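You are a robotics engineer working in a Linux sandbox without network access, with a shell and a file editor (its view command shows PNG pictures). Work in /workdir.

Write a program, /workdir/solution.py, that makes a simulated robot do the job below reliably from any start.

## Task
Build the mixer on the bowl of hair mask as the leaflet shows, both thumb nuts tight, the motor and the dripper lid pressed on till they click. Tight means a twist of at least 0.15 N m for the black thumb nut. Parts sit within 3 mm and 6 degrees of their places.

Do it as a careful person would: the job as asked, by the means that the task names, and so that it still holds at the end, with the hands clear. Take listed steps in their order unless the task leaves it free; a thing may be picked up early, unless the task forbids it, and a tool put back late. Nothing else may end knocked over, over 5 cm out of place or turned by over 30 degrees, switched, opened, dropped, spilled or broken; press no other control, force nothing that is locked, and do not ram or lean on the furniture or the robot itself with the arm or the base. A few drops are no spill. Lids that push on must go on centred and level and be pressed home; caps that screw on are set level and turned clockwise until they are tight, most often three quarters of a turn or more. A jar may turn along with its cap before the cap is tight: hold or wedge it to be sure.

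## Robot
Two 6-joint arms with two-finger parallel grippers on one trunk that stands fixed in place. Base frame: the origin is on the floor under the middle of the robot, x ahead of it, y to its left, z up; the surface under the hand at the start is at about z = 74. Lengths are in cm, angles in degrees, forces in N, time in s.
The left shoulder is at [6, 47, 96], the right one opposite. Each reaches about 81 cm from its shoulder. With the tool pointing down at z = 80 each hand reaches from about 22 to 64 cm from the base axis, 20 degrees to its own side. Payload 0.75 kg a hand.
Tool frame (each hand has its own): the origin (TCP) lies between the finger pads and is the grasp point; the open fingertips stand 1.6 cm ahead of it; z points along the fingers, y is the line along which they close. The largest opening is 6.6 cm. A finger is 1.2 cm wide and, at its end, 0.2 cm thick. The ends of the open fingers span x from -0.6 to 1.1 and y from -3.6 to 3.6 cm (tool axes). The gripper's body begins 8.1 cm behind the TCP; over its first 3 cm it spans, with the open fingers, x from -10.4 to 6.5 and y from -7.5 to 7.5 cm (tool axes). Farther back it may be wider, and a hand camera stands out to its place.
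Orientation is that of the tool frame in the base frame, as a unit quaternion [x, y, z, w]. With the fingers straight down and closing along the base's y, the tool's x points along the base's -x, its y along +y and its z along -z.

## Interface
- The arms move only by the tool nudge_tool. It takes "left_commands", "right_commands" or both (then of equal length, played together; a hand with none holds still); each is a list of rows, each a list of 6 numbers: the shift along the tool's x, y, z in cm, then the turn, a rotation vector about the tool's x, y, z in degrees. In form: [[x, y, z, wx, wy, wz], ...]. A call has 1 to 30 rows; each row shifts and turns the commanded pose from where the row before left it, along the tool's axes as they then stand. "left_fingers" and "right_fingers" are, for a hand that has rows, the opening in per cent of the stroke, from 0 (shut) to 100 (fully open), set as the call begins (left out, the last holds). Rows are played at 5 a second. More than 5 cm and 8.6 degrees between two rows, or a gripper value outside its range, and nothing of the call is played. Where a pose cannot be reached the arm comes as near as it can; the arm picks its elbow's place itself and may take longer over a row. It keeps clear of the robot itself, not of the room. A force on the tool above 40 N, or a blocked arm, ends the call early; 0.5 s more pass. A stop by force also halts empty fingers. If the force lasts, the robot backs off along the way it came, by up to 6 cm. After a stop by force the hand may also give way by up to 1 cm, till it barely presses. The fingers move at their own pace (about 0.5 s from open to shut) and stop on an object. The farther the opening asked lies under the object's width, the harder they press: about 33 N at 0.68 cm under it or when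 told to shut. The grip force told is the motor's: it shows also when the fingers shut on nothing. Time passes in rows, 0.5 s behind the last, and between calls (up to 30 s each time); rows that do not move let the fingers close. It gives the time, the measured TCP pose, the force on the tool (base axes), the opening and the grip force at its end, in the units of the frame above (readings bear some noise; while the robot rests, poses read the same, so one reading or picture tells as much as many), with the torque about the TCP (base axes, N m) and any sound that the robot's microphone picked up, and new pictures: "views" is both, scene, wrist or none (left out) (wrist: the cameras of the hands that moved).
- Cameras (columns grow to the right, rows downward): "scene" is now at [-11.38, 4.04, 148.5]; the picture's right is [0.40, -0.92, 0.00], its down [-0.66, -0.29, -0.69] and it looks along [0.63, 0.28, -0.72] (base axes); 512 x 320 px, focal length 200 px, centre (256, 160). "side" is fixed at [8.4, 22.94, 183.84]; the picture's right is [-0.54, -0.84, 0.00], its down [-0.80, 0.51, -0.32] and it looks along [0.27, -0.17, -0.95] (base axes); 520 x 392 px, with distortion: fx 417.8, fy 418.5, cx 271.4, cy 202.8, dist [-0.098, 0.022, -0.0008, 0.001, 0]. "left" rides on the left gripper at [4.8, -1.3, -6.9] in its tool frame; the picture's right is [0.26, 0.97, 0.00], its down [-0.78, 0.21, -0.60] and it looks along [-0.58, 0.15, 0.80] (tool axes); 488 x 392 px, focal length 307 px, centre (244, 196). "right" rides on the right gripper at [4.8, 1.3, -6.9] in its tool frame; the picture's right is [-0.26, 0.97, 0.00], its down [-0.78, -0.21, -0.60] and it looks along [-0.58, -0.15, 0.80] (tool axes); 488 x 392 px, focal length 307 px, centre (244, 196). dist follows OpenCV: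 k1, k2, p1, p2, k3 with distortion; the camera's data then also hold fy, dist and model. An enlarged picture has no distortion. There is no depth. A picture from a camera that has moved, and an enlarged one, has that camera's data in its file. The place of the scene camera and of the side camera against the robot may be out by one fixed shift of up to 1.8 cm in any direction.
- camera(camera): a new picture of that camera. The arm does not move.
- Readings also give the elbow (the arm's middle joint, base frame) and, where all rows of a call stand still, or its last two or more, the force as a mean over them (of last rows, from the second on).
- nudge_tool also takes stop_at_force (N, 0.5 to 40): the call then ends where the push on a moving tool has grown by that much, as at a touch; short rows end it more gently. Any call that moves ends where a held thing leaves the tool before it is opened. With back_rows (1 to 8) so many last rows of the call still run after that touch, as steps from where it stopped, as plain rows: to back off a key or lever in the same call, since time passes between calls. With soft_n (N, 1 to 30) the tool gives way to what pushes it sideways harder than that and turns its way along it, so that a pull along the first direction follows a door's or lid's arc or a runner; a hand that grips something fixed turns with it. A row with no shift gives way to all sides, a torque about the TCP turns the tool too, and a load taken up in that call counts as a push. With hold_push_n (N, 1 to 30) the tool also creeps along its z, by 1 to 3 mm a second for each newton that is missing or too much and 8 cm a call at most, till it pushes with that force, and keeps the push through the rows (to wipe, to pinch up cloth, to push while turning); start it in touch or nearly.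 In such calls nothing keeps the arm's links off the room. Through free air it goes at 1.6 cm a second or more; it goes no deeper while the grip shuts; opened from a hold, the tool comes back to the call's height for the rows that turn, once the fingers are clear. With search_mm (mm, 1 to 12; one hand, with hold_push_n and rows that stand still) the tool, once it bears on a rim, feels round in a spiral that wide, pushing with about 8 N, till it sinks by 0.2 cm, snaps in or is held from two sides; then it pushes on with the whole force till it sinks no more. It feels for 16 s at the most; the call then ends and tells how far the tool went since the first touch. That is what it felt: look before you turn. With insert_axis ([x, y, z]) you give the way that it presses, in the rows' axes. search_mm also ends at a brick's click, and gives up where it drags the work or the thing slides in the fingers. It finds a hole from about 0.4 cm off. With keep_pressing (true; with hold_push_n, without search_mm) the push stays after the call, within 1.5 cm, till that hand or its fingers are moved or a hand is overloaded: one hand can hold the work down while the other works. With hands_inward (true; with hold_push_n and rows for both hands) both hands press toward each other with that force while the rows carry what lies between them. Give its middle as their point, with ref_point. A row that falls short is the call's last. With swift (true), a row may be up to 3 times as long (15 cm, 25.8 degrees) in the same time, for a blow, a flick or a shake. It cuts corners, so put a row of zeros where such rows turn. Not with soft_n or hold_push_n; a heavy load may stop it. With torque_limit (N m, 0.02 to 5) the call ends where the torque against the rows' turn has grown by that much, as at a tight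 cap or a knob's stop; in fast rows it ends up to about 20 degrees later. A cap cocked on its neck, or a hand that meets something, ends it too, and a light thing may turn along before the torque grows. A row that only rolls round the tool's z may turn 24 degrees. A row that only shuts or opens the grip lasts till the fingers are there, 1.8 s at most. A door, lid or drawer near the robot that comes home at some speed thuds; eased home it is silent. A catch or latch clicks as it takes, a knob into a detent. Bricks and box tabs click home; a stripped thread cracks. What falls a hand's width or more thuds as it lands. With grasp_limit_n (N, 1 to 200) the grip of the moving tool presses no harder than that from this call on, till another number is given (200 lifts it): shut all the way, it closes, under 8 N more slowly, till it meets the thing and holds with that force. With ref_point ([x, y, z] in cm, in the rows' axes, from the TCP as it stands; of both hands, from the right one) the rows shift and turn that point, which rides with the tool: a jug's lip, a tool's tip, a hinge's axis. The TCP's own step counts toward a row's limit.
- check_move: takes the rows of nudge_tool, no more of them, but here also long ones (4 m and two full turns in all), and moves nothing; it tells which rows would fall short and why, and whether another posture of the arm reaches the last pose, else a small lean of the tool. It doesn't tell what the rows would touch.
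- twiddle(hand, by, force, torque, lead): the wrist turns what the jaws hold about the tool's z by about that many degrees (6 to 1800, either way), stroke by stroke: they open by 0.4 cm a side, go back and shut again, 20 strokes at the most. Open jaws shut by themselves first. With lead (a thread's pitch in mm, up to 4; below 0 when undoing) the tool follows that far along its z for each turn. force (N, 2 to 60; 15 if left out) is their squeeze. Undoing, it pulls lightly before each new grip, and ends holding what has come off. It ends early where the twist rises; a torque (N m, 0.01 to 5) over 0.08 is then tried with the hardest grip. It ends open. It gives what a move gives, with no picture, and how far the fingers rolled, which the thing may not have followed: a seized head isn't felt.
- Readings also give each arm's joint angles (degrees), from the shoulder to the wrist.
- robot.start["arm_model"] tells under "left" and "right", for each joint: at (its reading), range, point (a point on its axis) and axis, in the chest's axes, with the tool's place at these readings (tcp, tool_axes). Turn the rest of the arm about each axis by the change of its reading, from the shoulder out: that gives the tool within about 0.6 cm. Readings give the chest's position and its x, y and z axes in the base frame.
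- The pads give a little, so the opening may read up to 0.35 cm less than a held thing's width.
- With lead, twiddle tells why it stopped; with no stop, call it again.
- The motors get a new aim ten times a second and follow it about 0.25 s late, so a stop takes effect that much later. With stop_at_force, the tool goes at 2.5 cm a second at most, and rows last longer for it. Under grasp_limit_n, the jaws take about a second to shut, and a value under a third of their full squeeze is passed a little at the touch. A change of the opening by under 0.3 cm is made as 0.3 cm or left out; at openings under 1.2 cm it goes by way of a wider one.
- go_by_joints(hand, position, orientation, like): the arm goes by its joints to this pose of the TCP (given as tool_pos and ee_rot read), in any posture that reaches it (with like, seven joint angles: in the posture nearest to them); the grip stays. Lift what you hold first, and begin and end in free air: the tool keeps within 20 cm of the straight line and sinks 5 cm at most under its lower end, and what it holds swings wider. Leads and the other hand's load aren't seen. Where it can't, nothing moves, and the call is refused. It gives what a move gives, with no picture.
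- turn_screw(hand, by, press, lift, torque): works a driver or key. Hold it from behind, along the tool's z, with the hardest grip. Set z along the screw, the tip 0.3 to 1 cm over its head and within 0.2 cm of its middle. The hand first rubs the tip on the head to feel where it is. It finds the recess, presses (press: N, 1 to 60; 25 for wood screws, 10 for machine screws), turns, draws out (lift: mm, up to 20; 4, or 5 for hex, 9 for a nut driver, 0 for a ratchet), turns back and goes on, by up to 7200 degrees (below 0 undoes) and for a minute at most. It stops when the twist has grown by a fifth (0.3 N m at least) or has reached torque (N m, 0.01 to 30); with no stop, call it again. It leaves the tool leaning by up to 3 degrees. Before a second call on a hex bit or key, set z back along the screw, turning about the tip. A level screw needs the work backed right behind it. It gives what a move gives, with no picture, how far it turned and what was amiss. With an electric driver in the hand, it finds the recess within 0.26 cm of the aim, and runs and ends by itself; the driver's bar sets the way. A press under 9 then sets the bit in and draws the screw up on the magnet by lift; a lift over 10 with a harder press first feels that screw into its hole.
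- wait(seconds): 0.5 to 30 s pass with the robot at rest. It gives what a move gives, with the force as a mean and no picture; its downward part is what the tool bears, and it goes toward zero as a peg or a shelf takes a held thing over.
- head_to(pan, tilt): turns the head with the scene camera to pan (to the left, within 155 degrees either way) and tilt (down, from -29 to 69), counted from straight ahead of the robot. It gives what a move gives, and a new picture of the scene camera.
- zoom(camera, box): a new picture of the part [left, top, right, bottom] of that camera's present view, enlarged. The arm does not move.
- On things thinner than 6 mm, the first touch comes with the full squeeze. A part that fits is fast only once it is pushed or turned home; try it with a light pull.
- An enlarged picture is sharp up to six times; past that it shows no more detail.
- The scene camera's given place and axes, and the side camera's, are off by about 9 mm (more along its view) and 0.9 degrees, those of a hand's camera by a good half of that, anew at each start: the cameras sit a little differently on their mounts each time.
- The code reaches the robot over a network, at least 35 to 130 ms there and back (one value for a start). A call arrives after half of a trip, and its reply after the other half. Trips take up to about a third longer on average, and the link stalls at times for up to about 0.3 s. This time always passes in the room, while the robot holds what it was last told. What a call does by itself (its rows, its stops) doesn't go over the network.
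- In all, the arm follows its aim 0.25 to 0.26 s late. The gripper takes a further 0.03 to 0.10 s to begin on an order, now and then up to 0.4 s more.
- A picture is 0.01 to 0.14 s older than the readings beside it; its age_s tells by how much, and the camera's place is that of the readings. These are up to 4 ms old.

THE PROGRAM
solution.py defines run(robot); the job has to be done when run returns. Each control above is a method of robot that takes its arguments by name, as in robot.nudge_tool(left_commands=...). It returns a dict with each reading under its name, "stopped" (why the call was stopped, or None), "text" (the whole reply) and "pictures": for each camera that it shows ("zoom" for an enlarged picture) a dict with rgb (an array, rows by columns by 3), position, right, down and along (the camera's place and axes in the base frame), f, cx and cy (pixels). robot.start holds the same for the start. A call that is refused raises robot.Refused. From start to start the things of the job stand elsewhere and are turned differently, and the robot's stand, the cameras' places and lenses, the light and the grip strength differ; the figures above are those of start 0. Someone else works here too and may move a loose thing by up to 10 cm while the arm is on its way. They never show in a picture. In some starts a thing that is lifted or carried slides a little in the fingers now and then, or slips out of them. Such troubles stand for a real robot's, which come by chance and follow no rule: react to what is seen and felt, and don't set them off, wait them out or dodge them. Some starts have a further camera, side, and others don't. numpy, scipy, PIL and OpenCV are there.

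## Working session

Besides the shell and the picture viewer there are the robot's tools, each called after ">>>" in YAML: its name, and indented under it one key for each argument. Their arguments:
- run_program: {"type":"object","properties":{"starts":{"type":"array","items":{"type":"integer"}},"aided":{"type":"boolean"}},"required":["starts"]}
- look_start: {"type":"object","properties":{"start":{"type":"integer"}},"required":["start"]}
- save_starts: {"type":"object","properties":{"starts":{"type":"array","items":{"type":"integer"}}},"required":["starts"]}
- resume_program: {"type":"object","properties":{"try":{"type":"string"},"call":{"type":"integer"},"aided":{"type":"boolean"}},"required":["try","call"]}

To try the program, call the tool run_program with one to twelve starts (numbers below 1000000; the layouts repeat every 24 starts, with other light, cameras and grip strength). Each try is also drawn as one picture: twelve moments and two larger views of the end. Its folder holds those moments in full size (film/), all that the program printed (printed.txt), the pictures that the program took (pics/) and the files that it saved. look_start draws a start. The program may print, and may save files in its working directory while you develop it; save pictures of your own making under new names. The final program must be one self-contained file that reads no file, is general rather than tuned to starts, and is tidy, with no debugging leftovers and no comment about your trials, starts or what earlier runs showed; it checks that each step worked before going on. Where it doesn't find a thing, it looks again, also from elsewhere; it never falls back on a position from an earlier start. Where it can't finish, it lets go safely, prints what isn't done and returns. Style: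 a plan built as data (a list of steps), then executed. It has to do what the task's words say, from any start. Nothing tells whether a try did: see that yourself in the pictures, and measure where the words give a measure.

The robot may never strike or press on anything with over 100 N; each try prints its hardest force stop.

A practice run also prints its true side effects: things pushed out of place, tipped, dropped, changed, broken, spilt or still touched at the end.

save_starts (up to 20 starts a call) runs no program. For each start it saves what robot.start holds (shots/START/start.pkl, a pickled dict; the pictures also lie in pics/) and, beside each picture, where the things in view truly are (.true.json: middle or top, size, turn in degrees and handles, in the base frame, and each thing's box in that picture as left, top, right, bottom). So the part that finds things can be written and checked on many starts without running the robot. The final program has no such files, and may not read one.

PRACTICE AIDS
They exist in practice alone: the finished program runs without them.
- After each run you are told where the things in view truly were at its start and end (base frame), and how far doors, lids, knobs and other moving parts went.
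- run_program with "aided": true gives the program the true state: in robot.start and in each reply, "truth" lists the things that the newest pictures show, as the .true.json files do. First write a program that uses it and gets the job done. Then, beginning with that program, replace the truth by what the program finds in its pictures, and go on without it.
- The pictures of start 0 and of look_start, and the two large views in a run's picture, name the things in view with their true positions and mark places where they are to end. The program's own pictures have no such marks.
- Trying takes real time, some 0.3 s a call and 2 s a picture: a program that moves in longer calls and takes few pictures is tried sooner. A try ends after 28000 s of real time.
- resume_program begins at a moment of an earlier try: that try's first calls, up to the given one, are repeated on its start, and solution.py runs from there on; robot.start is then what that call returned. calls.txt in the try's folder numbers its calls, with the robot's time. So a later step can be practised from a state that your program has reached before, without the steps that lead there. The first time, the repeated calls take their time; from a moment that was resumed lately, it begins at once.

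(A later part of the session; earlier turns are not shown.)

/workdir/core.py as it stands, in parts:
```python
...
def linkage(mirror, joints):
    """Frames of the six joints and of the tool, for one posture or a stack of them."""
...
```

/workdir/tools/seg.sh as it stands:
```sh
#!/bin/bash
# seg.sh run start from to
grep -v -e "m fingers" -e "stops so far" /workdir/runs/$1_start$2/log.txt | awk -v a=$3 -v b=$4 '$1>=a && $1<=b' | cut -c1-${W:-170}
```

>>> run_program:
  starts: [49,53,56,40,65,78,75,66,72,74,76,79]
  aided: true

```text
start 49: the program ran to its end; ended at 2423 s after 1264 calls; force stops 0; side effects: none; picture: runs/046_start49/film.png
truly, at the start (base frame, cm): mixer bowl middle [38.7, 21.0, 78.4], turned -114.0 degrees; wire beater middle [30.0, 72.0, 79.2], turned -123.0 degrees; grey bush middle [36.1, 56.3, 75.5], turned -72.0 degrees; orange gear middle [31.1, 3.2, 75.6], turned 30.0 degrees; wire beater middle [38.8, 62.5, 80.0], turned 5.0 degrees; grey bush middle [33.6, 61.9, 75.5], turned -146.0 degrees; orange gear middle [30.8, -13.1, 75.6], turned 146.0 degrees; bowl lid middle [53.0, 58.0, 77.5], turned -75.0 degrees; blue gear middle [33.4, -21.6, 75.9], turned -110.0 degrees; gear cover middle [42.1, -2.2, 77.2], turned -95.0 degrees; oil dripper middle [55.8, 3.6, 77.9], turned 79.0 degrees; red drip pin middle [54.9, -15.3, 78.7], turned -95.0 degrees; black thumb nut middle [52.4, -10.4, 75.8], turned 88.0 degrees; black thumb nut middle [33.6, -2.8, 75.8], turned -91.0 degrees; cordless motor middle [49.0, -17.4, 77.0], turned 48.0 degrees; dripper lid middle [58.0, -8.0, 75.5], turned -99.0 degrees
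truly, at the end (base frame, cm): mixer bowl middle [38.7, 21.0, 78.4], turned -115.0 degrees; wire beater middle [37.8, 19.0, 80.5], turned 160.0 degrees; grey bush middle [39.6, 23.0, 83.5], turned -150.0 degrees; orange gear middle [39.6, 23.0, 85.0], turned 116.0 degrees; wire beater middle [39.6, 23.0, 80.5], turned -50.0 degrees; grey bush middle [37.9, 18.9, 83.5], turned 103.0 degrees; orange gear middle [37.9, 19.0, 85.0], turned 58.0 degrees; bowl lid middle [38.8, 21.0, 84.7], turned 67.0 degrees; blue gear middle [35.8, 23.6, 85.5], turned -141.0 degrees; gear cover middle [37.2, 21.8, 85.8], turned 67.0 degrees; oil dripper middle [49.5, 13.7, 75.9], turned -138.0 degrees; red drip pin middle [33.9, -1.2, 75.3], turned 84.0 degrees; black thumb nut middle [36.2, 16.1, 87.6], turned 66.0 degrees; black thumb nut middle [40.6, 26.2, 87.6], turned 66.0 degrees; cordless motor middle [35.9, 23.7, 91.5], turned 46.0 degrees; dripper lid middle [47.3, 16.2, 75.9], turned -136.0 degrees
drip pin: the fingers did not get the drip pin
drip pin: the drip pin has missed its place
drip pin: the drip pin is not over its place
drip pin: the dripper lid is not where it was thought to be
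dripper: the dripper is not where it was thought to be
dripper: the dripper is not where it was thought to be
dripper: the dripper is not to be found
dripper: the dripper can't be made out in the hand
dripper: the dripper can't be made out in the hand
dripper: the dripper can't be made out in the hand
dripper: the fingers did not get the dripper
dripper: the dripper can't be made out in the hand
Not done: dripper, drip pin, lid still square

start 53: the program ran to its end; ended at 2147 s after 1143 calls; force stops 0; side effects: none; picture: runs/046_start53/film.png
truly, at the start (base frame, cm): mixer bowl middle [42.7, 22.6, 78.4], turned 66.0 degrees; wire beater middle [37.0, 50.2, 80.0], turned -94.0 degrees; grey bush middle [27.1, 54.0, 75.0], turned -79.0 degrees; orange gear middle [33.0, 3.0, 75.6], turned -90.0 degrees; wire beater middle [34.7, 38.1, 80.0], turned -55.0 degrees; grey bush middle [35.3, 66.8, 74.7], turned -119.0 degrees; orange gear middle [33.9, -5.8, 75.6], turned -128.0 degrees; bowl lid middle [50.5, 45.6, 77.5], turned 165.0 degrees; blue gear middle [29.4, -21.0, 75.8], turned -93.0 degrees; gear cover middle [43.2, -1.0, 77.2], turned -90.0 degrees; oil dripper middle [56.6, -1.2, 77.9], turned 39.0 degrees; red drip pin middle [55.5, -12.5, 78.7], turned -90.0 degrees; black thumb nut middle [48.4, -10.7, 75.8], turned -86.0 degrees; black thumb nut middle [36.3, -16.8, 75.8], turned -137.0 degrees; cordless motor middle [44.8, -19.0, 77.0], turned 116.0 degrees; dripper lid middle [59.9, -19.4, 75.5], turned 11.0 degrees
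truly, at the end (base frame, cm): mixer bowl middle [43.3, 22.8, 78.4], turned 58.0 degrees; wire beater middle [42.2, 20.8, 80.5], turned -158.0 degrees; grey bush middle [42.3, 20.7, 83.5], turned -4.0 degrees; orange gear middle [42.3, 20.7, 85.0], turned -92.0 degrees; wire beater middle [44.3, 24.7, 80.5], turned -87.0 degrees; grey bush middle [44.1, 24.7, 83.5], turned -148.0 degrees; orange gear middle [44.0, 24.7, 85.0], turned -136.0 degrees; bowl lid middle [43.2, 22.7, 84.7], turned -112.0 degrees; blue gear middle [46.2, 20.2, 85.5], turned -137.0 degrees; gear cover middle [44.7, 22.1, 85.8], turned -112.0 degrees; oil dripper middle [38.0, 24.8, 85.2], turned -2.0 degrees; red drip pin middle [38.1, 24.8, 87.4], turned 97.0 degrees; black thumb nut middle [41.5, 17.5, 87.6], turned 73.0 degrees; black thumb nut middle [45.6, 27.6, 87.6], turned 55.0 degrees; cordless motor middle [46.2, 20.2, 91.5], turned 70.0 degrees; dripper lid middle [38.0, 24.8, 88.6], turned 70.0 degrees
bush 2: the bush is not where it was thought to be
dripper: the dripper does not go on
The mixer is built.

start 56: the program ran to its end; ended at 2300 s after 1313 calls; force stops 0; side effects: none; picture: runs/046_start56/film.png
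truly, at the start (base frame, cm): mixer bowl middle [56.7, 18.2, 78.4], turned 8.0 degrees; wire beater middle [33.0, 62.7, 79.2], turned 38.0 degrees; grey bush middle [43.7, 57.8, 75.5], turned -114.0 degrees; orange gear middle [38.4, 7.9, 75.4], turned 175.0 degrees; wire beater middle [60.8, 47.3, 80.0], turned 90.0 degrees; grey bush middle [39.0, 59.8, 75.5], turned 163.0 degrees; orange gear middle [35.8, -0.9, 75.6], turned -44.0 degrees; bowl lid middle [58.7, 65.4, 77.5], turned -118.0 degrees; blue gear middle [34.2, -15.5, 76.1], turned 156.0 degrees; gear cover middle [48.2, -1.0, 77.2], turned -90.0 degrees; oil dripper middle [58.2, -7.3, 77.9], turned -97.0 degrees; red drip pin middle [60.5, -12.5, 78.7], turned -90.0 degrees; black thumb nut middle [38.1, -25.2, 75.0], turned -170.0 degrees; black thumb nut middle [69.1, -10.3, 75.0], turned 104.0 degrees; cordless motor middle [47.5, -10.7, 77.0], turned 71.0 degrees; dripper lid middle [57.9, -18.3, 75.5], turned -53.0 degrees
truly, at the end (base frame, cm): mixer bowl middle [50.8, 23.9, 78.4], turned -3.0 degrees; wire beater middle [48.7, 24.0, 80.5], turned -35.0 degrees; grey bush middle [48.8, 24.0, 83.5], turned -147.0 degrees; orange gear middle [48.8, 24.0, 85.0], turned 167.0 degrees; wire beater middle [53.1, 23.8, 80.5], turned 51.0 degrees; grey bush middle [53.2, 23.8, 83.5], turned 104.0 degrees; orange gear middle [53.2, 23.8, 85.0], turned -53.0 degrees; bowl lid middle [51.0, 23.9, 84.7], turned 177.0 degrees; blue gear middle [49.6, 20.3, 85.5], turned -85.0 degrees; gear cover middle [51.0, 22.2, 85.8], turned 176.0 degrees; oil dripper middle [51.3, 29.4, 85.2], turned -144.0 degrees; red drip pin middle [15.5, 16.4, 5.3], turned 2.0 degrees; black thumb nut middle [56.5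, 23.2, 87.6], turned -118.0 degrees; black thumb nut middle [45.5, 23.8, 87.6], turned 59.0 degrees; cordless motor middle [49.7, 20.3, 91.5], turned -153.0 degrees; dripper lid middle [51.3, 29.4, 88.6], turned 13.0 degrees
thumb nut 1: the thumb nut does not get to its place
thumb nut 1: the thumb nut is not where it was thought to be
thumb nut 2 tight: the thumb nut does not get tight
thumb nut 1 still tight: the thumb nut is not where it was thought to be
drip pin: the drip pin is not where it was thought to be
drip pin: the drip pin is not where it was thought to be
drip pin: the drip pin is not where it was thought to be
drip pin: the drip pin is not where it was thought to be
drip pin: the drip pin is not where it was thought to be
drip pin: the drip pin is not where it was thought to be
drip pin: the drip pin is not where it was thought to be
drip pin: the drip pin is not where it was thought to be
Not done: drip pin, lid still square

start 40: the program ran to its end; ended at 1664 s after 939 calls; force stops 0; side effects: none; picture: runs/046_start40/film.png
truly, at the start (base frame, cm): mixer bowl middle [43.4, 21.4, 78.4], turned -119.0 degrees; wire beater middle [42.5, 66.6, 80.0], turned 162.0 degrees; grey bush middle [31.5, 66.3, 75.5], turned -167.0 degrees; orange gear middle [46.3, 4.2, 75.6], turned -105.0 degrees; wire beater middle [32.6, 47.6, 80.0], turned -29.0 degrees; grey bush middle [31.6, 55.2, 75.5], turned -151.0 degrees; orange gear middle [36.9, -17.7, 75.6], turned 18.0 degrees; bowl lid middle [49.4, 47.2, 77.5], turned 146.0 degrees; blue gear middle [30.4, -19.5, 76.1], turned -70.0 degrees; gear cover middle [38.5, -6.0, 77.2], turned -7.0 degrees; oil dripper middle [59.9, 7.9, 77.1], turned -101.0 degrees;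 red drip pin middle [55.5, -12.5, 78.7], turned -90.0 degrees; black thumb nut middle [64.5, -7.1, 75.0], turned 137.0 degrees; black thumb nut middle [50.3, -12.5, 75.8], turned -136.0 degrees; cordless motor middle [49.2, -18.0, 77.0], turned 171.0 degrees; dripper lid middle [53.7, -2.1, 75.5], turned -135.0 degrees
truly, at the end (base frame, cm): mixer bowl middle [42.8, 23.5, 78.4], turned -132.0 degrees; wire beater middle [44.3, 25.1, 80.5], turned 85.0 degrees; grey bush middle [44.3, 25.1, 83.5], turned -169.0 degrees; orange gear middle [41.3, 21.9, 85.0], turned -99.0 degrees; wire beater middle [41.3, 21.9, 80.5], turned -80.0 degrees; grey bush middle [41.4, 21.8, 83.5], turned -169.0 degrees; orange gear middle [44.3, 25.1, 85.0], turned 110.0 degrees; bowl lid middle [42.9, 23.4, 84.7], turned -133.0 degrees; blue gear middle [44.8, 20.1, 85.5], turned -150.0 degrees; gear cover middle [44.1, 22.3, 85.8], turned -133.0 degrees; oil dripper middle [38.8, 27.1, 85.2], turned -172.0 degrees; red drip pin middle [38.8, 27.1, 87.4], turned -138.0 degrees; black thumb nut middle [46.9, 27.2, 87.6], turned 138.0 degrees; black thumb nut middle [39.4, 19.1, 87.6], turned 79.0 degrees; cordless motor middle [44.8, 20.1, 91.5], turned 108.0 degrees; dripper lid middle [38.8, 27.1, 88.6], turned -82.0 degrees
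thumb nut 1 tight: the thumb nut is not where it was thought to be
The mixer is built.

start 65: the program ran to its end; ended at 1770 s after 1008 calls; force stops 0; side effects: none; picture: runs/046_start65/film.png
truly, at the start (base frame, cm): mixer bowl middle [39.9, 20.2, 78.4], turned -129.0 degrees; wire beater middle [43.1, 61.9, 80.0], turned 40.0 degrees; grey bush middle [28.5, 58.0, 75.0], turned 86.0 degrees; orange gear middle [51.4, -7.6, 75.6], turned -16.0 degrees; wire beater middle [36.9, 53.5, 80.0], turned -21.0 degrees; grey bush middle [30.9, 49.2, 75.5], turned -66.0 degrees; orange gear middle [28.6, -8.6, 75.6], turned -33.0 degrees; bowl lid middle [51.6, 44.3, 77.5], turned 102.0 degrees; blue gear middle [59.5, -8.0, 75.8], turned -115.0 degrees; gear cover middle [41.8, -5.1, 77.2], turned -88.0 degrees; oil dripper middle [57.1, 1.9, 77.9], turned 40.0 degrees; red drip pin middle [54.4, -16.2, 78.7], turned -88.0 degrees; black thumb nut middle [60.8, -25.2, 75.0], turned -89.0 degrees; black thumb nut middle [47.3, -28.7, 75.0], turned -11.0 degrees; cordless motor middle [30.9, -0.2, 77.0], turned -145.0 degrees; dripper lid middle [33.1, -24.0, 75.5], turned -141.0 degrees
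truly, at the end (base frame, cm): mixer bowl middle [40.0, 20.2, 78.4], turned -130.0 degrees; wire beater middle [38.7, 18.4, 80.5], turned -31.0 degrees; grey bush middle [41.5, 21.8, 83.5], turned -129.0 degrees; orange gear middle [38.7, 18.4, 85.0], turned 62.0 degrees; wire beater middle [41.4, 21.9, 80.5], turned -76.0 degrees; grey bush middle [38.7, 18.4, 83.5], turned -92.0 degrees; orange gear middle [41.5, 21.8, 85.0], turned 27.0 degrees; bowl lid middle [40.1, 20.0, 84.7], turned -128.0 degrees; blue gear middle [42.3, 16.8, 85.5], turned -40.0 degrees; gear cover middle [41.4, 18.9, 85.8], turned -129.0 degrees; oil dripper middle [35.9, 23.4, 85.2], turned -20.0 degrees; red drip pin middle [35.9, 23.4, 87.4], turned -103.0 degrees; black thumb nut middle [43.9, 24.1, 87.6], turned 151.0 degrees; black thumb nut middle [37.0, 15.5, 87.6], turned -145.0 degrees; cordless motor middle [42.3, 16.7, 91.5], turned 36.0 degrees; dripper lid middle [35.9, 23.4, 88.6], turned -96.0 degrees
The mixer is built.

start 78: the program ran to its end; ended at 3838 s after 1209 calls; force stops 0; side effects: none; picture: runs/046_start78/film.png
truly, at the start (base frame, cm): mixer bowl middle [42.4, 24.7, 78.4], turned 56.0 degrees; wire beater middle [34.3, 71.9, 75.6], turned -166.0 degrees; grey bush middle [30.1, 52.2, 75.5], turned -51.0 degrees; orange gear middle [33.7, 7.4, 75.5], turned 76.0 degrees; wire beater middle [31.8, 73.8, 75.5], turned 176.0 degrees; grey bush middle [50.2, 59.6, 75.5], turned -45.0 degrees; orange gear middle [33.8, -12.9, 75.6], turned 3.0 degrees; bowl lid middle [49.0, 48.6, 77.5], turned -90.0 degrees; blue gear middle [54.0, -19.2, 76.1], turned -131.0 degrees; gear cover middle [43.1, 4.9, 77.2], turned 88.0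 degrees; oil dripper middle [61.8, -0.4, 75.7], turned -40.0 degrees; red drip pin middle [55.5, -12.5, 78.7], turned -90.0 degrees; black thumb nut middle [33.7, -3.7, 75.8], turned 53.0 degrees; black thumb nut middle [29.7, -5.9, 75.8], turned 5.0 degrees; cordless motor middle [46.3, -6.6, 77.0], turned -23.0 degrees; dripper lid middle [39.0, -21.0, 75.2], turned 141.0 degrees
truly, at the end (base frame, cm): mixer bowl middle [42.4, 24.7, 78.4], turned 55.0 degrees; wire beater middle [43.6, 26.5, 80.5], turned -89.0 degrees; grey bush middle [41.1, 22.9, 83.5], turned -71.0 degrees; orange gear middle [41.1, 22.9, 85.0], turned 81.0 degrees; wire beater middle [41.1, 22.9, 80.5], turned 114.0 degrees; grey bush middle [43.5, 26.6, 83.5], turned -52.0 degrees; orange gear middle [43.6, 26.6, 85.0], turned -46.0 degrees; bowl lid middle [42.4, 24.7, 84.7], turned -124.0 degrees; blue gear middle [44.8, 21.6, 85.5], turned -77.0 degrees; gear cover middle [43.8, 23.7, 85.8], turned -124.0 degrees; oil dripper middle [37.8, 27.7, 85.2], turned 147.0 degrees; red drip pin middle [37.8, 27.6, 87.4], turned 137.0 degrees; black thumb nut middle [39.6, 19.9, 87.6], turned -140.0 degrees; black thumb nut middle [45.7, 29.0, 87.6], turned -105.0 degrees; cordless motor middle [44.8, 21.6, 91.5], turned -83.0 degrees; dripper lid middle [37.8, 27.7, 88.6], turned -131.0 degrees
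beater 1: the beater is not where it was thought to be
beater 2: the beater is not to be found
beater 2: the beater is not to be found
beater 2: the beater is not where it was thought to be
The mixer is built.

start 75: the program ran to its end; ended at 1923 s after 1029 calls; force stops 0; side effects: none; picture: runs/046_start75/film.png
truly, at the start (base frame, cm): mixer bowl middle [55.6, 5.3, 78.4], turned 150.0 degrees; wire beater middle [48.1, 49.1, 80.0], turned -60.0 degrees; grey bush middle [54.7, 26.3, 75.5], turned 33.0 degrees; orange gear middle [37.3, -6.9, 75.3], turned 24.0 degrees; wire beater middle [36.4, 16.0, 75.5], turned 170.0 degrees; grey bush middle [44.6, 29.1, 75.5], turned 139.0 degrees; orange gear middle [40.3, -33.6, 75.6], turned -179.0 degrees; bowl lid middle [61.5, 39.5, 77.5], turned 180.0 degrees; blue gear middle [62.6, -33.1, 76.1], turned 33.0 degrees; gear cover middle [48.2, -16.0, 77.2], turned -90.0 degrees; oil dripper middle [60.5, -12.5, 78.1], turned -90.0 degrees; red drip pin middle [60.5, -27.5, 78.7], turned -90.0 degrees; black thumb nut middle [40.4, -20.3, 75.8], turned -110.0 degrees; black thumb nut middle [57.4, -35.8, 75.0], turned -136.0 degrees; cordless motor middle [49.7, -33.7, 77.0], turned -72.0 degrees; dripper lid middle [60.4, -22.0, 75.5], turned -134.0 degrees
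truly, at the end (base frame, cm): mixer bowl middle [45.5, 15.2, 78.4], turned 145.0 degrees; wire beater middle [47.3, 14.1, 80.5], turned -106.0 degrees; grey bush middle [47.4, 14.1, 83.5], turned 1.0 degrees; orange gear middle [43.8, 16.7, 85.0], turned -78.0 degrees; wire beater middle [43.7, 16.6, 80.5], turned 156.0 degrees; grey bush middle [43.8, 16.6, 83.5], turned 145.0 degrees; orange gear middle [47.4, 14.1, 85.0], turned -156.0 degrees; bowl lid middle [45.6, 15.4, 84.7], turned 145.0 degrees; blue gear middle [42.5, 13.0, 85.5], turned 23.0 degrees; gear cover middle [44.6, 14.0, 85.8], turned 144.0 degrees; oil dripper middle [48.9, 19.9, 85.2], turned -136.0 degrees; red drip pin middle [48.9, 19.9, 87.4], turned -102.0 degrees; black thumb nut middle [40.9, 18.3, 87.6], turned 60.0 degrees; black thumb nut middle [49.9, 11.9, 87.6], turned 114.0 degrees; cordless motor middle [42.5, 13.1, 91.5], turned -103.0 degrees; dripper lid middle [48.9, 19.9, 88.6], turned -19.0 degrees
beater 1: no free way for the left arm
beater 2: no free way for the left arm
beater 2: the beater can't be made out in the hand
The mixer is built.

start 66: the program ran to its end; ended at 1937 s after 1077 calls; force stops 0; side effects: none; picture: runs/046_start66/film.png
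truly, at the start (base frame, cm): mixer bowl middle [50.0, 20.2, 78.4], turned 59.0 degrees; wire beater middle [36.9, 51.6, 80.0], turned -50.0 degrees; grey bush middle [28.5, 52.9, 74.9], turned -131.0 degrees; orange gear middle [30.2, 0.9, 75.6], turned -65.0 degrees; wire beater middle [38.8, 39.6, 80.0], turned -84.0 degrees; grey bush middle [27.3, 58.5, 75.0], turned -91.0 degrees; orange gear middle [30.0, -9.9, 75.6], turned -107.0 degrees; bowl lid middle [52.8, 55.9, 77.5], turned 66.0 degrees; blue gear middle [35.5, -16.7, 76.1], turned -117.0 degrees; gear cover middle [44.9, -3.1, 77.2], turned 3.0 degrees; oil dripper middle [57.7, 0.8, 77.9], turned 21.0 degrees; red drip pin middle [55.5, -17.5, 78.7], turned -90.0 degrees; black thumb nut middle [58.8, -10.5, 75.8], turned 179.0 degrees; black thumb nut middle [25.0, -22.0, 75.0], turned -108.0 degrees; cordless motor middle [57.5, -26.3, 76.8], turned -27.0 degrees; dripper lid middle [49.0, -13.5, 75.5], turned -136.0 degrees
truly, at the end (base frame, cm): mixer bowl middle [50.1, 20.2, 78.4], turned 58.0 degrees; wire beater middle [48.9, 18.4, 80.5], turned -89.0 degrees; grey bush middle [51.2, 22.2, 83.5], turned 166.0 degrees; orange gear middle [51.2, 22.2, 85.0], turned -58.0 degrees; wire beater middle [51.2, 22.1, 80.5], turned -113.0 degrees; grey bush middle [48.8, 18.5, 83.5], turned -50.0 degrees; orange gear middle [48.8, 18.5, 85.0], turned 15.0 degrees; bowl lid middle [50.1, 20.3, 84.7], turned 58.0 degrees; blue gear middle [47.6, 23.3, 85.5], turned -5.0 degrees; gear cover middle [48.6, 21.2, 85.8], turned 58.0 degrees; oil dripper middle [54.7, 17.4, 85.2], turned -159.0 degrees; red drip pin middle [54.7, 17.4, 87.4], turned 23.0 degrees; black thumb nut middle [52.6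, 25.2, 87.6], turned 70.0 degrees; black thumb nut middle [46.8, 15.9, 87.6], turned -28.0 degrees; cordless motor middle [47.5, 23.3, 91.5], turned -127.0 degrees; dripper lid middle [54.7, 17.4, 88.6], turned -82.0 degrees
thumb nut 2: the fingers did not get the thumb nut
thumb nut 2 tight: the thumb nut does not sit right
dripper: no free way for the right arm
The mixer is built.

start 72: the program ran to its end; ended at 1874 s after 1071 calls; force stops 0; side effects: none; picture: runs/046_start72/film.png
truly, at the start (base frame, cm): mixer bowl middle [46.6, 18.9, 78.4], turned -99.0 degrees; wire beater middle [34.2, 56.9, 80.0], turned -25.0 degrees; grey bush middle [27.9, 43.2, 74.9], turned -39.0 degrees; orange gear middle [33.9, -25.6, 75.4], turned 122.0 degrees; wire beater middle [35.0, 37.4, 80.0], turned -135.0 degrees; grey bush middle [41.6, 59.8, 75.5], turned -95.0 degrees; orange gear middle [57.8, -23.9, 75.6], turned 105.0 degrees; bowl lid middle [50.5, 39.6, 77.5], turned 78.0 degrees; blue gear middle [37.4, -6.7, 76.1], turned 91.0 degrees; gear cover middle [45.4, -6.2, 77.2], turned -92.0 degrees; oil dripper middle [57.8, 2.2, 77.1], turned 139.0 degrees; red drip pin middle [57.3, -18.1, 78.7], turned -92.0 degrees; black thumb nut middle [55.7, -14.8, 75.8], turned -109.0 degrees; black thumb nut middle [37.0, -1.3, 75.8], turned -4.0 degrees; cordless motor middle [47.2, -23.2, 77.0], turned 74.0 degrees; dripper lid middle [60.6, -12.2, 75.5], turned -97.0 degrees
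truly, at the end (base frame, cm): mixer bowl middle [46.7, 19.0, 78.4], turned -100.0 degrees; wire beater middle [47.1, 21.2, 80.5], turned -61.0 degrees; grey bush middle [46.4, 16.8, 83.5], turned -136.0 degrees; orange gear middle [47.1, 21.2, 85.0], turned -45.0 degrees; wire beater middle [46.4, 16.8, 80.5], turned -153.0 degrees; grey bush middle [47.1, 21.2, 83.5], turned -171.0 degrees; orange gear middle [46.4, 16.8, 85.0], turned -134.0 degrees; bowl lid middle [46.8, 18.9, 84.7], turned -100.0 degrees; blue gear middle [50.2, 17.1, 85.5], turned 86.0 degrees; gear cover middle [48.5, 18.7, 85.8], turned -99.0 degrees; oil dripper middle [41.3, 19.9, 85.2], turned 168.0 degrees; red drip pin middle [41.3, 19.8, 87.4], turned 22.0 degrees; black thumb nut middle [46.2, 13.4, 87.6], turned 116.0 degrees; black thumb nut middle [48.1, 24.3, 87.6], turned 155.0 degrees; cordless motor middle [50.3, 17.2, 91.5], turned 96.0 degrees; dripper lid middle [41.3, 19.9, 88.6], turned -168.0 degrees
thumb nut 1: the thumb nut does not get to its place
The mixer is built.

start 74: the program ran to its end; ended at 1528 s after 853 calls; force stops 0; side effects: none; picture: runs/046_start74/film.png
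truly, at the start (base frame, cm): mixer bowl middle [42.6, 12.9, 78.4], turned -102.0 degrees; wire beater middle [35.7, 56.0, 80.0], turned -148.0 degrees; grey bush middle [45.3, 55.4, 75.5], turned 71.0 degrees; orange gear middle [46.7, -20.3, 75.6], turned -141.0 degrees; wire beater middle [31.7, 32.9, 80.0], turned 174.0 degrees; grey bush middle [55.8, 47.2, 75.5], turned -53.0 degrees; orange gear middle [37.5, -11.4, 75.6], turned -7.0 degrees; bowl lid middle [47.2, 34.5, 77.5], turned 2.0 degrees; blue gear middle [39.4, -5.7, 76.1], turned 30.0 degrees; gear cover middle [48.0, -5.5, 77.2], turned -93.0 degrees; oil dripper middle [58.2, -26.7, 77.9], turned -79.0 degrees; red drip pin middle [56.7, -21.5, 78.7], turned -92.0 degrees; black thumb nut middle [42.9, -30.9, 75.0], turned 135.0 degrees; black thumb nut middle [32.3, -24.7, 75.8], turned -4.0 degrees; cordless motor middle [50.0, -28.1, 77.0], turned 142.0 degrees; dripper lid middle [39.4, -21.5, 75.5], turned 140.0 degrees
truly, at the end (base frame, cm): mixer bowl middle [42.7, 12.9, 78.4], turned -102.0 degrees; wire beater middle [42.3, 10.8, 80.5], turned 156.0 degrees; grey bush middle [43.3, 15.2, 83.5], turned -31.0 degrees; orange gear middle [43.3, 15.2, 85.0], turned -30.0 degrees; wire beater middle [43.2, 15.1, 80.5], turned 170.0 degrees; grey bush middle [42.3, 10.8, 83.5], turned -124.0 degrees; orange gear middle [42.3, 10.8, 85.0], turned 28.0 degrees; bowl lid middle [42.8, 13.0, 84.7], turned -103.0 degrees; blue gear middle [46.2, 11.0, 85.5], turned 45.0 degrees; gear cover middle [44.5, 12.6, 85.8], turned -103.0 degrees; oil dripper middle [37.5, 14.3, 85.2], turned -151.0 degrees; red drip pin middle [37.4, 14.3, 87.4], turned -119.0 degrees; black thumb nut middle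 [44.4, 18.3, 87.6], turned 3.0 degrees; black thumb nut middle [42.0, 7.6, 87.6], turned -164.0 degrees; cordless motor middle [46.2, 11.0, 91.5], turned -145.0 degrees; dripper lid middle [37.5, 14.3, 88.6], turned -51.0 degrees
The mixer is built.

start 76: the program ran to its end; ended at 1498 s after 865 calls; force stops 0; side effects: none; picture: runs/046_start76/film.png
truly, at the start (base frame, cm): mixer bowl middle [49.3, 14.9, 78.4], turned 76.0 degrees; wire beater middle [48.6, 54.0, 80.0], turned 137.0 degrees; grey bush middle [31.6, 56.0, 75.0], turned 80.0 degrees; orange gear middle [36.3, -7.0, 75.6], turned -120.0 degrees; wire beater middle [39.2, 46.9, 80.0], turned -99.0 degrees; grey bush middle [42.2, 54.2, 75.5], turned 108.0 degrees; orange gear middle [39.9, -16.2, 75.6], turned -39.0 degrees; bowl lid middle [54.0, 38.5, 77.5], turned -90.0 degrees; blue gear middle [42.9, -25.6, 76.1], turned 81.0 degrees; gear cover middle [48.9, -8.3, 77.2], turned -86.0 degrees; oil dripper middle [60.9, -31.8, 75.9], turned -177.0 degrees; red drip pin middle [61.9, -19.0, 78.7], turned -86.0 degrees; black thumb nut middle [65.6, -25.3, 75.8], turned 44.0 degrees; black thumb nut middle [56.3, -10.8, 75.8], turned -2.0 degrees; cordless motor middle [50.5, -23.4, 77.0], turned -2.0 degrees; dripper lid middle [61.4, -11.5, 75.5], turned -86.0 degrees
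truly, at the end (base frame, cm): mixer bowl middle [45.2, 11.0, 78.4], turned 127.0 degrees; wire beater middle [46.7, 9.3, 80.5], turned 140.0 degrees; grey bush middle [46.9, 9.4, 83.5], turned -80.0 degrees; orange gear middle [43.8, 12.5, 85.0], turned -56.0 degrees; wire beater middle [43.8, 12.6, 80.5], turned -90.0 degrees; grey bush middle [43.8, 12.6, 83.5], turned 100.0 degrees; orange gear middle [46.9, 9.4, 85.0], turned -32.0 degrees; bowl lid middle [45.4, 11.0, 84.7], turned 136.0 degrees; blue gear middle [42.0, 9.1, 85.5], turned 53.0 degrees; gear cover middle [44.2, 9.7, 85.8], turned 136.0 degrees; oil dripper middle [60.9, -31.8, 75.9], turned -177.0 degrees; red drip pin middle [61.9, -19.0, 78.7], turned -86.0 degrees; black thumb nut middle [49.1, 6.9, 87.6], turned -54.0 degrees; black thumb nut middle [41.1, 14.5, 87.6], turned -69.0 degrees; cordless motor middle [51.3, -21.8, 77.0], turned 63.0 degrees; dripper lid middle [61.4, -11.5, 75.5], turned -86.0 degrees
thumb nut 2 tight: the thumb nut is not where it was thought to be
thumb nut 2: the lid is not where it was thought to be
thumb nut 2: the lid is not where it was thought to be
thumb nut 2: the lid is not where it was thought to be
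thumb nut 2: the lid is not where it was thought to be
thumb nut 2: the lid is not where it was thought to be
thumb nut 2: the lid is not where it was thought to be
thumb nut 2: the lid is not where it was thought to be
thumb nut 2: the lid is not where it was thought to be
Not done: thumb nut 2, thumb nut 2 tight, thumb nut 1 still tight, lid square on the bowl, motor, motor clicked, dripper, dripper lid, dripper lid clicked, drip pin, lid still square

start 79: the program ran to its end; ended at 1702 s after 958 calls; force stops 0; side effects: none; picture: runs/046_start79/film.png
truly, at the start (base frame, cm): mixer bowl middle [49.4, 17.8, 78.4], turned 67.0 degrees; wire beater middle [29.9, 45.0, 80.0], turned 109.0 degrees; grey bush middle [30.7, 61.3, 74.8], turned 106.0 degrees; orange gear middle [30.9, -7.8, 75.6], turned -85.0 degrees; wire beater middle [39.7, 58.6, 80.0], turned 14.0 degrees; grey bush middle [38.7, 35.9, 75.5], turned 96.0 degrees; orange gear middle [28.4, -26.2, 75.3], turned 168.0 degrees; bowl lid middle [51.8, 41.5, 77.5], turned 84.0 degrees; blue gear middle [46.2, -25.9, 75.8], turned -122.0 degrees; gear cover middle [43.2, -6.0, 77.2], turned -90.0 degrees; oil dripper middle [53.2, 1.6, 77.9], turned -1.0 degrees; red drip pin middle [55.5, -17.5, 78.7], turned -90.0 degrees; black thumb nut middle [60.8, -6.2, 75.0], turned -19.0 degrees; black thumb nut middle [51.6, -4.5, 75.8], turned 134.0 degrees; cordless motor middle [58.1, -26.6, 76.7], turned -20.0 degrees; dripper lid middle [30.7, 3.0, 75.2], turned 92.0 degrees
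truly, at the end (base frame, cm): mixer bowl middle [47.2, 18.5, 78.4], turned 45.0 degrees; wire beater middle [48.7, 20.0, 80.5], turned 118.0 degrees; grey bush middle [45.7, 16.9, 83.5], turned 8.0 degrees; orange gear middle [48.8, 20.0, 85.0], turned -108.0 degrees; wire beater middle [45.7, 16.9, 80.5], turned -58.0 degrees; grey bush middle [48.7, 20.1, 83.5], turned 8.0 degrees; orange gear middle [45.6, 16.9, 85.0], turned -70.0 degrees; bowl lid middle [47.2, 18.5, 84.7], turned 44.0 degrees; blue gear middle [45.5, 22.0, 85.5], turned -132.0 degrees; gear cover middle [46.1, 19.8, 85.8], turned 43.0 degrees; oil dripper middle [50.9, 14.5, 85.2], turned 13.0 degrees; red drip pin middle [50.9, 14.6, 87.4], turned -87.0 degrees; black thumb nut middle [43.0, 15.0, 87.6], turned -97.0 degrees; black thumb nut middle [50.9, 22.6, 87.6], turned 16.0 degrees; cordless motor middle [45.6, 22.0, 91.5], turned 25.0 degrees; dripper lid middle [50.9, 14.5, 88.6], turned 177.0 degrees
thumb nut 2 tight: the thumb nut is not where it was thought to be
drip pin: the fingers did not get the drip pin
The mixer is built.
```

```bash
cd /workdir && for d in runs/046_start*; do echo "== ${d##*_}"; awk '/STEP thumb nut/{printf "\n [%s]", substr($0,index($0,"nut")+4)} /roll [0-9]+ at/{ if ($5+0<150) printf " R@%s", $5; else printf " ."} /tighten at/{printf " %s",substr($6,1)} /held thing left/{printf " LEFT"} /moved mixer/{printf " BOWL@%s",$1} /MISHAP thumb/{printf " MISHAP"}' $d/log.txt | grep -e tight -e BOWL | cut -c1-300; done
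```

```text
== start40
 [1 tight] . . . . . BOWL@487 MISHAP
 [1 tight] R@95 0.08 0.22 0.20 0.20 0.23 0.27 0.28 0.34 0.34
 [2 tight] . . . . . R@147 0.06 0.17 0.19 0.20 0.31 0.40
 [1 still tight] 0.16 0.15 0.26 0.22 0.30 0.32 0.34
== start49
 [1 tight] . . . . . . 0.34 0.32
 [2 tight] . . . . 0.02 0.00 0.03 0.05 0.04 0.03 0.05 . 0.10 0.03 0.05 0.07 0.02 0.04 R@143 0.11 0.22 0.30 0.34 0.35
 [1 still tight] 0.31 0.28 0.27 0.26 0.28 0.23
== start53
 [1 tight] . . . . . R@143 0.11 0.28 0.24 0.30 0.32 0.28 0.20 0.13
 [2 tight] . . . BOWL@665 . R@-106 0.12 0.13 0.01 0.15 0.02 0.08 0.09 0.13 0.03 0.02 0.11 0.08 . BOWL@694 . 0.04 0.03 -0.01 0.07 0.07 0.02 0.10 0.04 0.08 R@-58 0.19 0.19 0.13 0.23 0.25 0.18 0.19 0.21 0.16
 [1 still tight] 0.20 0.16 0.18 0.07 0.25 0.26 0.39 0.35 BOWL@766 BOWL@902 BOWL@906
== start56
 BOWL@71
 [1 tight] . . . . . . R@120 0.14 0.27 0.22 0.20 0.22 0.26 0.23 0.17 0.28 0.29 0.33 0.39
 [2 tight] . . . . BOWL@839 BOWL@840 . BOWL@842 BOWL@845 MISHAP
 [2 tight] . 0.06 0.09 0.05 0.04 0.06 0.05 R@-86 0.06 0.16 0.24 0.29 0.26 0.25 0.33 0.36
 [1 still tight] MISHAP
 [1 still tight] 0.24 0.38 0.39
== start65
 [1 tight] . . . . . . 0.15 0.14 0.21 0.23 0.22 0.20 0.21 0.23 0.35 0.22 0.16 0.21 0.29
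 [2 tight] . . . . . . 0.08 0.12 0.18 0.23 0.26 0.24 0.17 0.19 0.12 0.12 0.10 0.14 0.20 0.21 0.11 0.08 0.03 0.07 0.26 0.21 0.18 0.34 0.17 0.13
 [1 still tight] 0.13 0.03 0.33 0.25 0.26 0.32 0.40
== start66
 [1 tight] . . . . . . 0.20 0.25 0.26 0.34 0.31 0.30
 [2 tight] . . . . . R@141 0.12 0.18 0.11 0.16 0.20 0.26 0.23 0.25 0.25 MISHAP
 [2 tight] 0.24 0.30 0.41
 [1 still tight] R@-153 0.05 0.09 0.17 0.16 0.20 0.23 0.20 0.25 0.25 0.28 0.31 0.32 0.33 0.15 0.24
== start72
 [1 tight] . . . . . R@139 0.07 0.22 0.22 0.23 0.31 0.28 0.33 0.31 0.29 0.36
 [2 tight] . . . . . . R@-53 0.10 0.10 0.13 0.21 0.26 0.30 0.24 0.24 0.24 0.18
 [1 still tight] 0.24 0.24 0.20 0.14 0.15 0.19 0.29 0.26 0.23 0.23 0.18 0.08
== start74
 [1 tight] . . . . . . 0.13 0.22 0.28 0.31 0.30 0.26
 [2 tight] . . . . . R@140 0.12 0.09 0.18 0.08 0.23 0.21 0.22 0.32 0.25
 [1 still tight] 0.27 0.34 0.29 0.27 0.25 0.28
== start75
 BOWL@71 BOWL@72
 [1 tight] . . . 0.07 0.07 0.09 . . R@144 0.10 0.13 0.32 0.37
 [2 tight] . . . BOWL@682 . . . R@-138 0.21 0.19 0.15 0.19 0.22 0.23 0.19 0.22 0.28 0.29 0.26 0.18 -0.02 0.03
 [1 still tight] 0.18 0.25 0.25 0.27 0.29 0.32 0.39
== start76
 [1 tight] . . . . . R@146 0.17 0.20 0.30 0.29 0.33 0.33
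 [2 tight] . . . . . R@149 0.14 0.02 0.19 0.19 BOWL@673 LEFT -0.01 BOWL@675 MISHAP
== start78
 [1 tight] . . . . . R@147 0.18 0.33 0.32 0.34
 [2 tight] . . . . . R@141 0.16 0.17 0.11 0.18 0.17 0.21 0.22 0.20 0.21 0.14 0.23 0.26 0.30 0.35 0.34
 [1 still tight] 0.11 0.15 0.14 0.20 0.26 0.28 0.31 0.36
== start79
 [1 tight] . . . . . R@143 0.12 0.16 0.17 0.21 0.30 0.24 0.27 0.28 0.29
 [2 tight] . . . . BOWL@637 MISHAP
 [2 tight] . 0.07 0.01 0.03 0.07 0.08 0.05 0.04 0.06 R@144 0.13 0.24 0.28 0.30 0.30 0.25 0.24 0.11
 [1 still tight] 0.19 0.14 0.11 0.11 0.15 0.26 0.37 0.33
```

```bash
cd /workdir && W=210 tools/seg.sh 046 76 655 700 | grep -v -e " m " | head -50
```

```text
 656   settle [ 0.02 -0.07 -0.08 -0.12 -0.05 -0.07]
 657   fingers left 0 -> 2.02 32.9
 658   press 7 F [-10.5, 9.9, 8.3] at [ 0.01 -0.02 -0.07 -0.14 -0.3   0.19]
 660   roll 312 at 156 T 0.06 F 16 ('l lid', [49.2, 14.9, 84.7], 67.0, 0) ('b nut', [46.7, 9.9, 87.7], 180.0, 0) ('b nut', [51.0, 20.1, 87.6], -138.0, 0)
 664   settle [ 0.1  -0.22  0.12 -0.02 -0.11 -0.09]
 665   fingers left 0 -> 1.96 33.1
 666   press 7 F [11.9, -11.8, 17.1] at [ 0.12 -0.24  0.11 -0.43 -0.53 -0.23]
 668    ! nudge_tool stopped in row 15 (left hand): the torque grew by the amount asked; the commanded pose is now the measured one []
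 668   roll 312 at 149 T 0.00 F -0 ('l lid', [49.3, 14.8, 84.7], 64.0, 0) ('b nut', [46.5, 10.0, 87.6], -124.0, 0) ('b nut', [51.3, 19.9, 87.6], -141.0, 0)
 669    tighten at 151 T 0.14 F 1 ('l lid', [49.3, 14.8, 84.7], 63.0, 0)
 670    tighten at 155 T 0.02 F -0 ('l lid', [49.3, 14.8, 84.7], 63.0, 0)
 671    tighten at 157 T 0.19 F 7 ('l lid', [49.3, 14.8, 84.7], 63.0, 0)
 672    tighten at 160 T 0.19 F 9 ('l lid', [49.3, 14.8, 84.7], 63.0, 0)
 673   moved mixer bowl [49.3, 14.9, 78.4] 76.0 -> [49.1, 14.7, 78.4] 73.0
 673    ! nudge_tool stopped in row 4 (left hand): the held thing left the tool; the commanded pose is now the measured one []
 673    tighten at 163 T -0.01 F -3 ('l lid', [49.1, 14.7, 84.7], 58.0, 0)
 675   moved mixer bowl [49.1, 14.7, 78.4] 73.0 -> [45.2, 11.0, 78.4] 127.0
 677   settle [ 0.31 -0.13  0.46 -0.61 -0.82 -0.07]
 678   fingers left 0 -> 0.0 26.2
 679   fingers left 3.4 -> 3.4 0.0
 683  travel left [ 43.  29.  69.  -1.  68. 129.] short -0.5
 685  travel left [ 30.  28.  76.  27.  64. 136.] short -0.5
 687  travel left [44. 15. 97.  0. 39. 68.] short -0.5
 689  travel left [ 58.  50.  38. -31.  98.  82.] short -0.5
 691 MISHAP thumb nut 2 tight: the thumb nut is not where it was thought to be
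 691  travel left [-20. -15. 100.   0.  85.  81.] short -0.5
```

```bash
cd /workdir && W=200 tools/seg.sh 046 79 598 645 | head -50
```

```text
 598   roll 312 at 155 T 0.06 F 8 ('l lid', [49.2, 17.7, 84.7], 62.0, 0) ('b nut', [46.3, 13.0, 88.1], -18.0, 0) ('b nut', [51.4, 22.7, 87.6], 37.0, 0)
 599   m l thumb nut score 0.52 seen 235 step [-0.03  0.    0.   -0.57 -0.65 -0.01] chi 1 true [ 0.18  0.18 -0.02] tilt 0.6/0
 600   m l lid score 0.57 seen 35 step [ 0.14 -0.09  0.31  0.16 -0.13 -0.03] chi 19 true [0.23 0.34 0.11] tilt 0.4/0
 600   m l cover score 0.60 seen 88 step [-0.02 -0.1  -0.03  0.31  0.31 -0.82] chi 26 true [ 0.22  0.26 -0.04] tilt 0.7/0
 600   nut off [0.09 0.48 1.19]
 602   fingers left 3.4 -> 3.35 0.1
 604   m l lid score 0.63 seen 39 step [ 0.05 -0.05  0.28  0.1  -0.07  0.34] chi 9 true [0.22 0.3  0.13] tilt 0.7/0
 605   m l thumb nut score 0.58 seen 215 step [-0.08 -0.08 -0.17 -1.4  -0.55 -0.02] chi 2 true [0.19 0.19 0.03] tilt 0.8/0
 605 SEAT thumb nut [0.09 0.52 1.5 ]
 605 CHECKPOINT thumb nut 2 call 605 real 2293 cpu 212 robot 1095.5
 605 STEP thumb nut 2 tight
 605  travel left [ 41.  39.  58.  -3.  84. 156.] short -0.2
 608   m l lid score 0.55 seen 90 step [-0.04 -0.06 -0.1  -0.4  -0.29  0.24] chi 8 true [0.17 0.18 0.11] tilt 0.4/0
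 608   m l cover score 0.64 seen 192 step [ 0.02  0.13 -0.06 -0.18  0.45 -0.65] chi 17 true [ 0.19  0.21 -0.04] tilt 0.8/0
 609   m l thumb nut score 0.59 seen 216 step [-0.    0.06 -0.02 -0.    0.3   0.1 ] chi 1 true [0.17 0.2  0.05] tilt 0.8/0
 612   settle [-0.01 -0.2   0.09 -0.03 -0.09  0.03]
 613   fingers left 0 -> 2.03 33.1
 614   press 7 F [4.9, -5.7, 13.8] at [ 0.06 -0.11  0.11 -0.45 -0.12 -0.05]
 615   roll 312 at 155 T 0.07 F 11 ('l lid', [49.3, 17.6, 84.7], 61.0, 0) ('b nut', [46.2, 13.0, 88.0], 30.0, 0) ('b nut', [51.6, 22.6, 87.6], 35.0, 0)
 619   settle [-0.1   0.09 -0.05  0.23 -0.12 -0.04]
 620   fingers left 0 -> 2.08 32.8
 621   press 7 F [-8.9, 9.0, 10.2] at [-0.06  0.16 -0.04  0.13 -0.06  0.06]
 622   roll 312 at 156 T 0.04 F 16 ('l lid', [49.3, 17.6, 84.7], 60.0, 0) ('b nut', [46.2, 13.0, 88.0], 79.0, 0) ('b nut', [51.6, 22.6, 87.6], 35.0, 0)
 626   settle [ 0.05 -0.04  0.02 -0.07  0.06 -0.21]
 627   fingers left 0 -> 2.05 33.1
 628   press 7 F [2.3, -1.8, 14.0] at [ 0.05 -0.04  0.03 -0.19 -0.14 -0.2 ]
 629   roll 312 at 155 T 0.07 F 10 ('l lid', [49.3, 17.6, 84.7], 60.0, 0) ('b nut', [46.2, 13.0, 87.9], 126.0, 0) ('b nut', [51.6, 22.6, 87.6], 35.0, 0)
 631   settle [-0.01 -0.02  0.14 -0.28 -0.08 -0.1 ]
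 632   fingers left 0 -> 2.03 32.8
 633   press 7 F [-8.1, 8.3, 11.0] at [ 0.04 -0.04  0.14 -0.24 -0.23  0.06]
 635   roll 312 at 155 T 0.06 F 12 ('l lid', [49.3, 17.6, 84.7], 60.0, 0) ('b nut', [46.2, 13.0, 87.8], 178.0, 0) ('b nut', [51.7, 22.5, 87.6], 35.0, 0)
 637   moved mixer bowl [49.4, 17.8, 78.4] 67.0 -> [47.2, 18.5, 78.4] 45.0
 639   settle [-0.04 -0.05  0.02 -0.16  0.12  0.48]
 640   fingers left 0 -> 0.0 23.6
 641   fingers left 3.4 -> 3.41 0.1
 643   m FAIL l lid score 0.06 seen 124 step [-0.44  0.37  0.06  0.14  0.31  2.83] chi 27 true [ 2.09 -0.66  0.1 ] tilt 0.3/0
 643   m FAIL l lid score 0.08 seen 126 step [-0.54  0.46 -0.   -0.29 -0.02  1.83] chi 5 true [ 2.09 -0.66  0.1 ] tilt 0.3/0
 643   m FAIL l lid score 0.30 seen 169 step [ -1.96   0.87  -0.28  -0.76  -0.54 -27.61] chi 12 true [ 2.09 -0.66  0.1 ] tilt 0.3/0
 643   m FAIL l lid score 0.32 seen 164 step [ -1.89   0.8   -0.15   0.43  -0.02 -28.28] chi 2 true [ 2.09 -0.66  0.1 ] tilt 0.3/0
 644   m FAIL l thumb nut score 0.06 seen 214 step [-0.01 -0.03 -0.14  0.04 -0.16  0.11] chi 0 true [ 3.99 -2.65  0.01] tilt 0.3/0
 644   m FAIL l thumb nut score 0.06 seen 215 step [-0.   -0.03 -0.12  0.15 -0.63  0.17] chi 1 true [ 3.99 -2.65  0.01] tilt 0.3/0
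 644   m FAIL l thumb nut score 0.06 seen 215 step [-0.   -0.03 -0.12  0.15 -0.63  0.17] chi 1 true [ 3.99 -2.65  0.01] tilt 0.3/0
 644   m FAIL l thumb nut score 0.06 seen 215 step [-0.   -0.03 -0.12  0.15 -0.63  0.17] chi 1 true [ 3.99 -2.65  0.01] tilt 0.3/0
 644  travel left [ 41.  23.  79.  -1.  64. 128.] short -0.5
```

```bash
cd /workdir && cat > /tmp/sv.py <<'EOF'
import sys,json; sys.path.insert(0,'/workdir')
from core import *
np.set_printoptions(precision=2,suppress=True,linewidth=200)
run,a,b=sys.argv[1],int(sys.argv[2]),int(sys.argv[3])
for l in open('/workdir/runs/%s/servo.jsonl'%run):
    d=json.loads(l)
    if a<=d['n']<=b:
        m=-1 if d['side']=='left' else 1
        P=lambda q: linkage(m,np.array(q))[-1][:3,3]
        print(d['n'],'from',P(d['q0']),'aim0',P(d['a0']),'goal',P(d['path'][-1]),'aim',P(d['aim']),'at',P(d['q']),'roll %.0f'%d['q'][5],'dq',np.array(d['path'][-1])[:5]-np.array(d['q0'])[:5])
EOF
python3 /tmp/sv.py 046_start79 615 640; python3 /tmp/sv.py 046_start76 660 678; sed -n '635,641p' runs/046_start79/calls.txt
```

```text
635 1171.4 s nudge_tool
636 1172.5 s nudge_tool
637 1175.7 s nudge_tool
638 1176.8 s nudge_tool
639 1177.8 s nudge_tool
640 1179.2 s nudge_tool
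641 1180.5 s nudge_toolTraceback (most recent call last):
  File "/tmp/sv.py", line 5, in <module>
    for l in open('/workdir/runs/%s/servo.jsonl'%run):
             ~~~~^^^^^^^^^^^^^^^^^^^^^^^^^^^^^^^^^^^^
FileNotFoundError: [Errno 2] No such file or directory: '/workdir/runs/046_start79/servo.jsonl'
Traceback (most recent call last):
  File "/tmp/sv.py", line 5, in <module>
    for l in open('/workdir/runs/%s/servo.jsonl'%run):
             ~~~~^^^^^^^^^^^^^^^^^^^^^^^^^^^^^^^^^^^^
FileNotFoundError: [Errno 2] No such file or directory: '/workdir/runs/046_start76/servo.jsonl'
```

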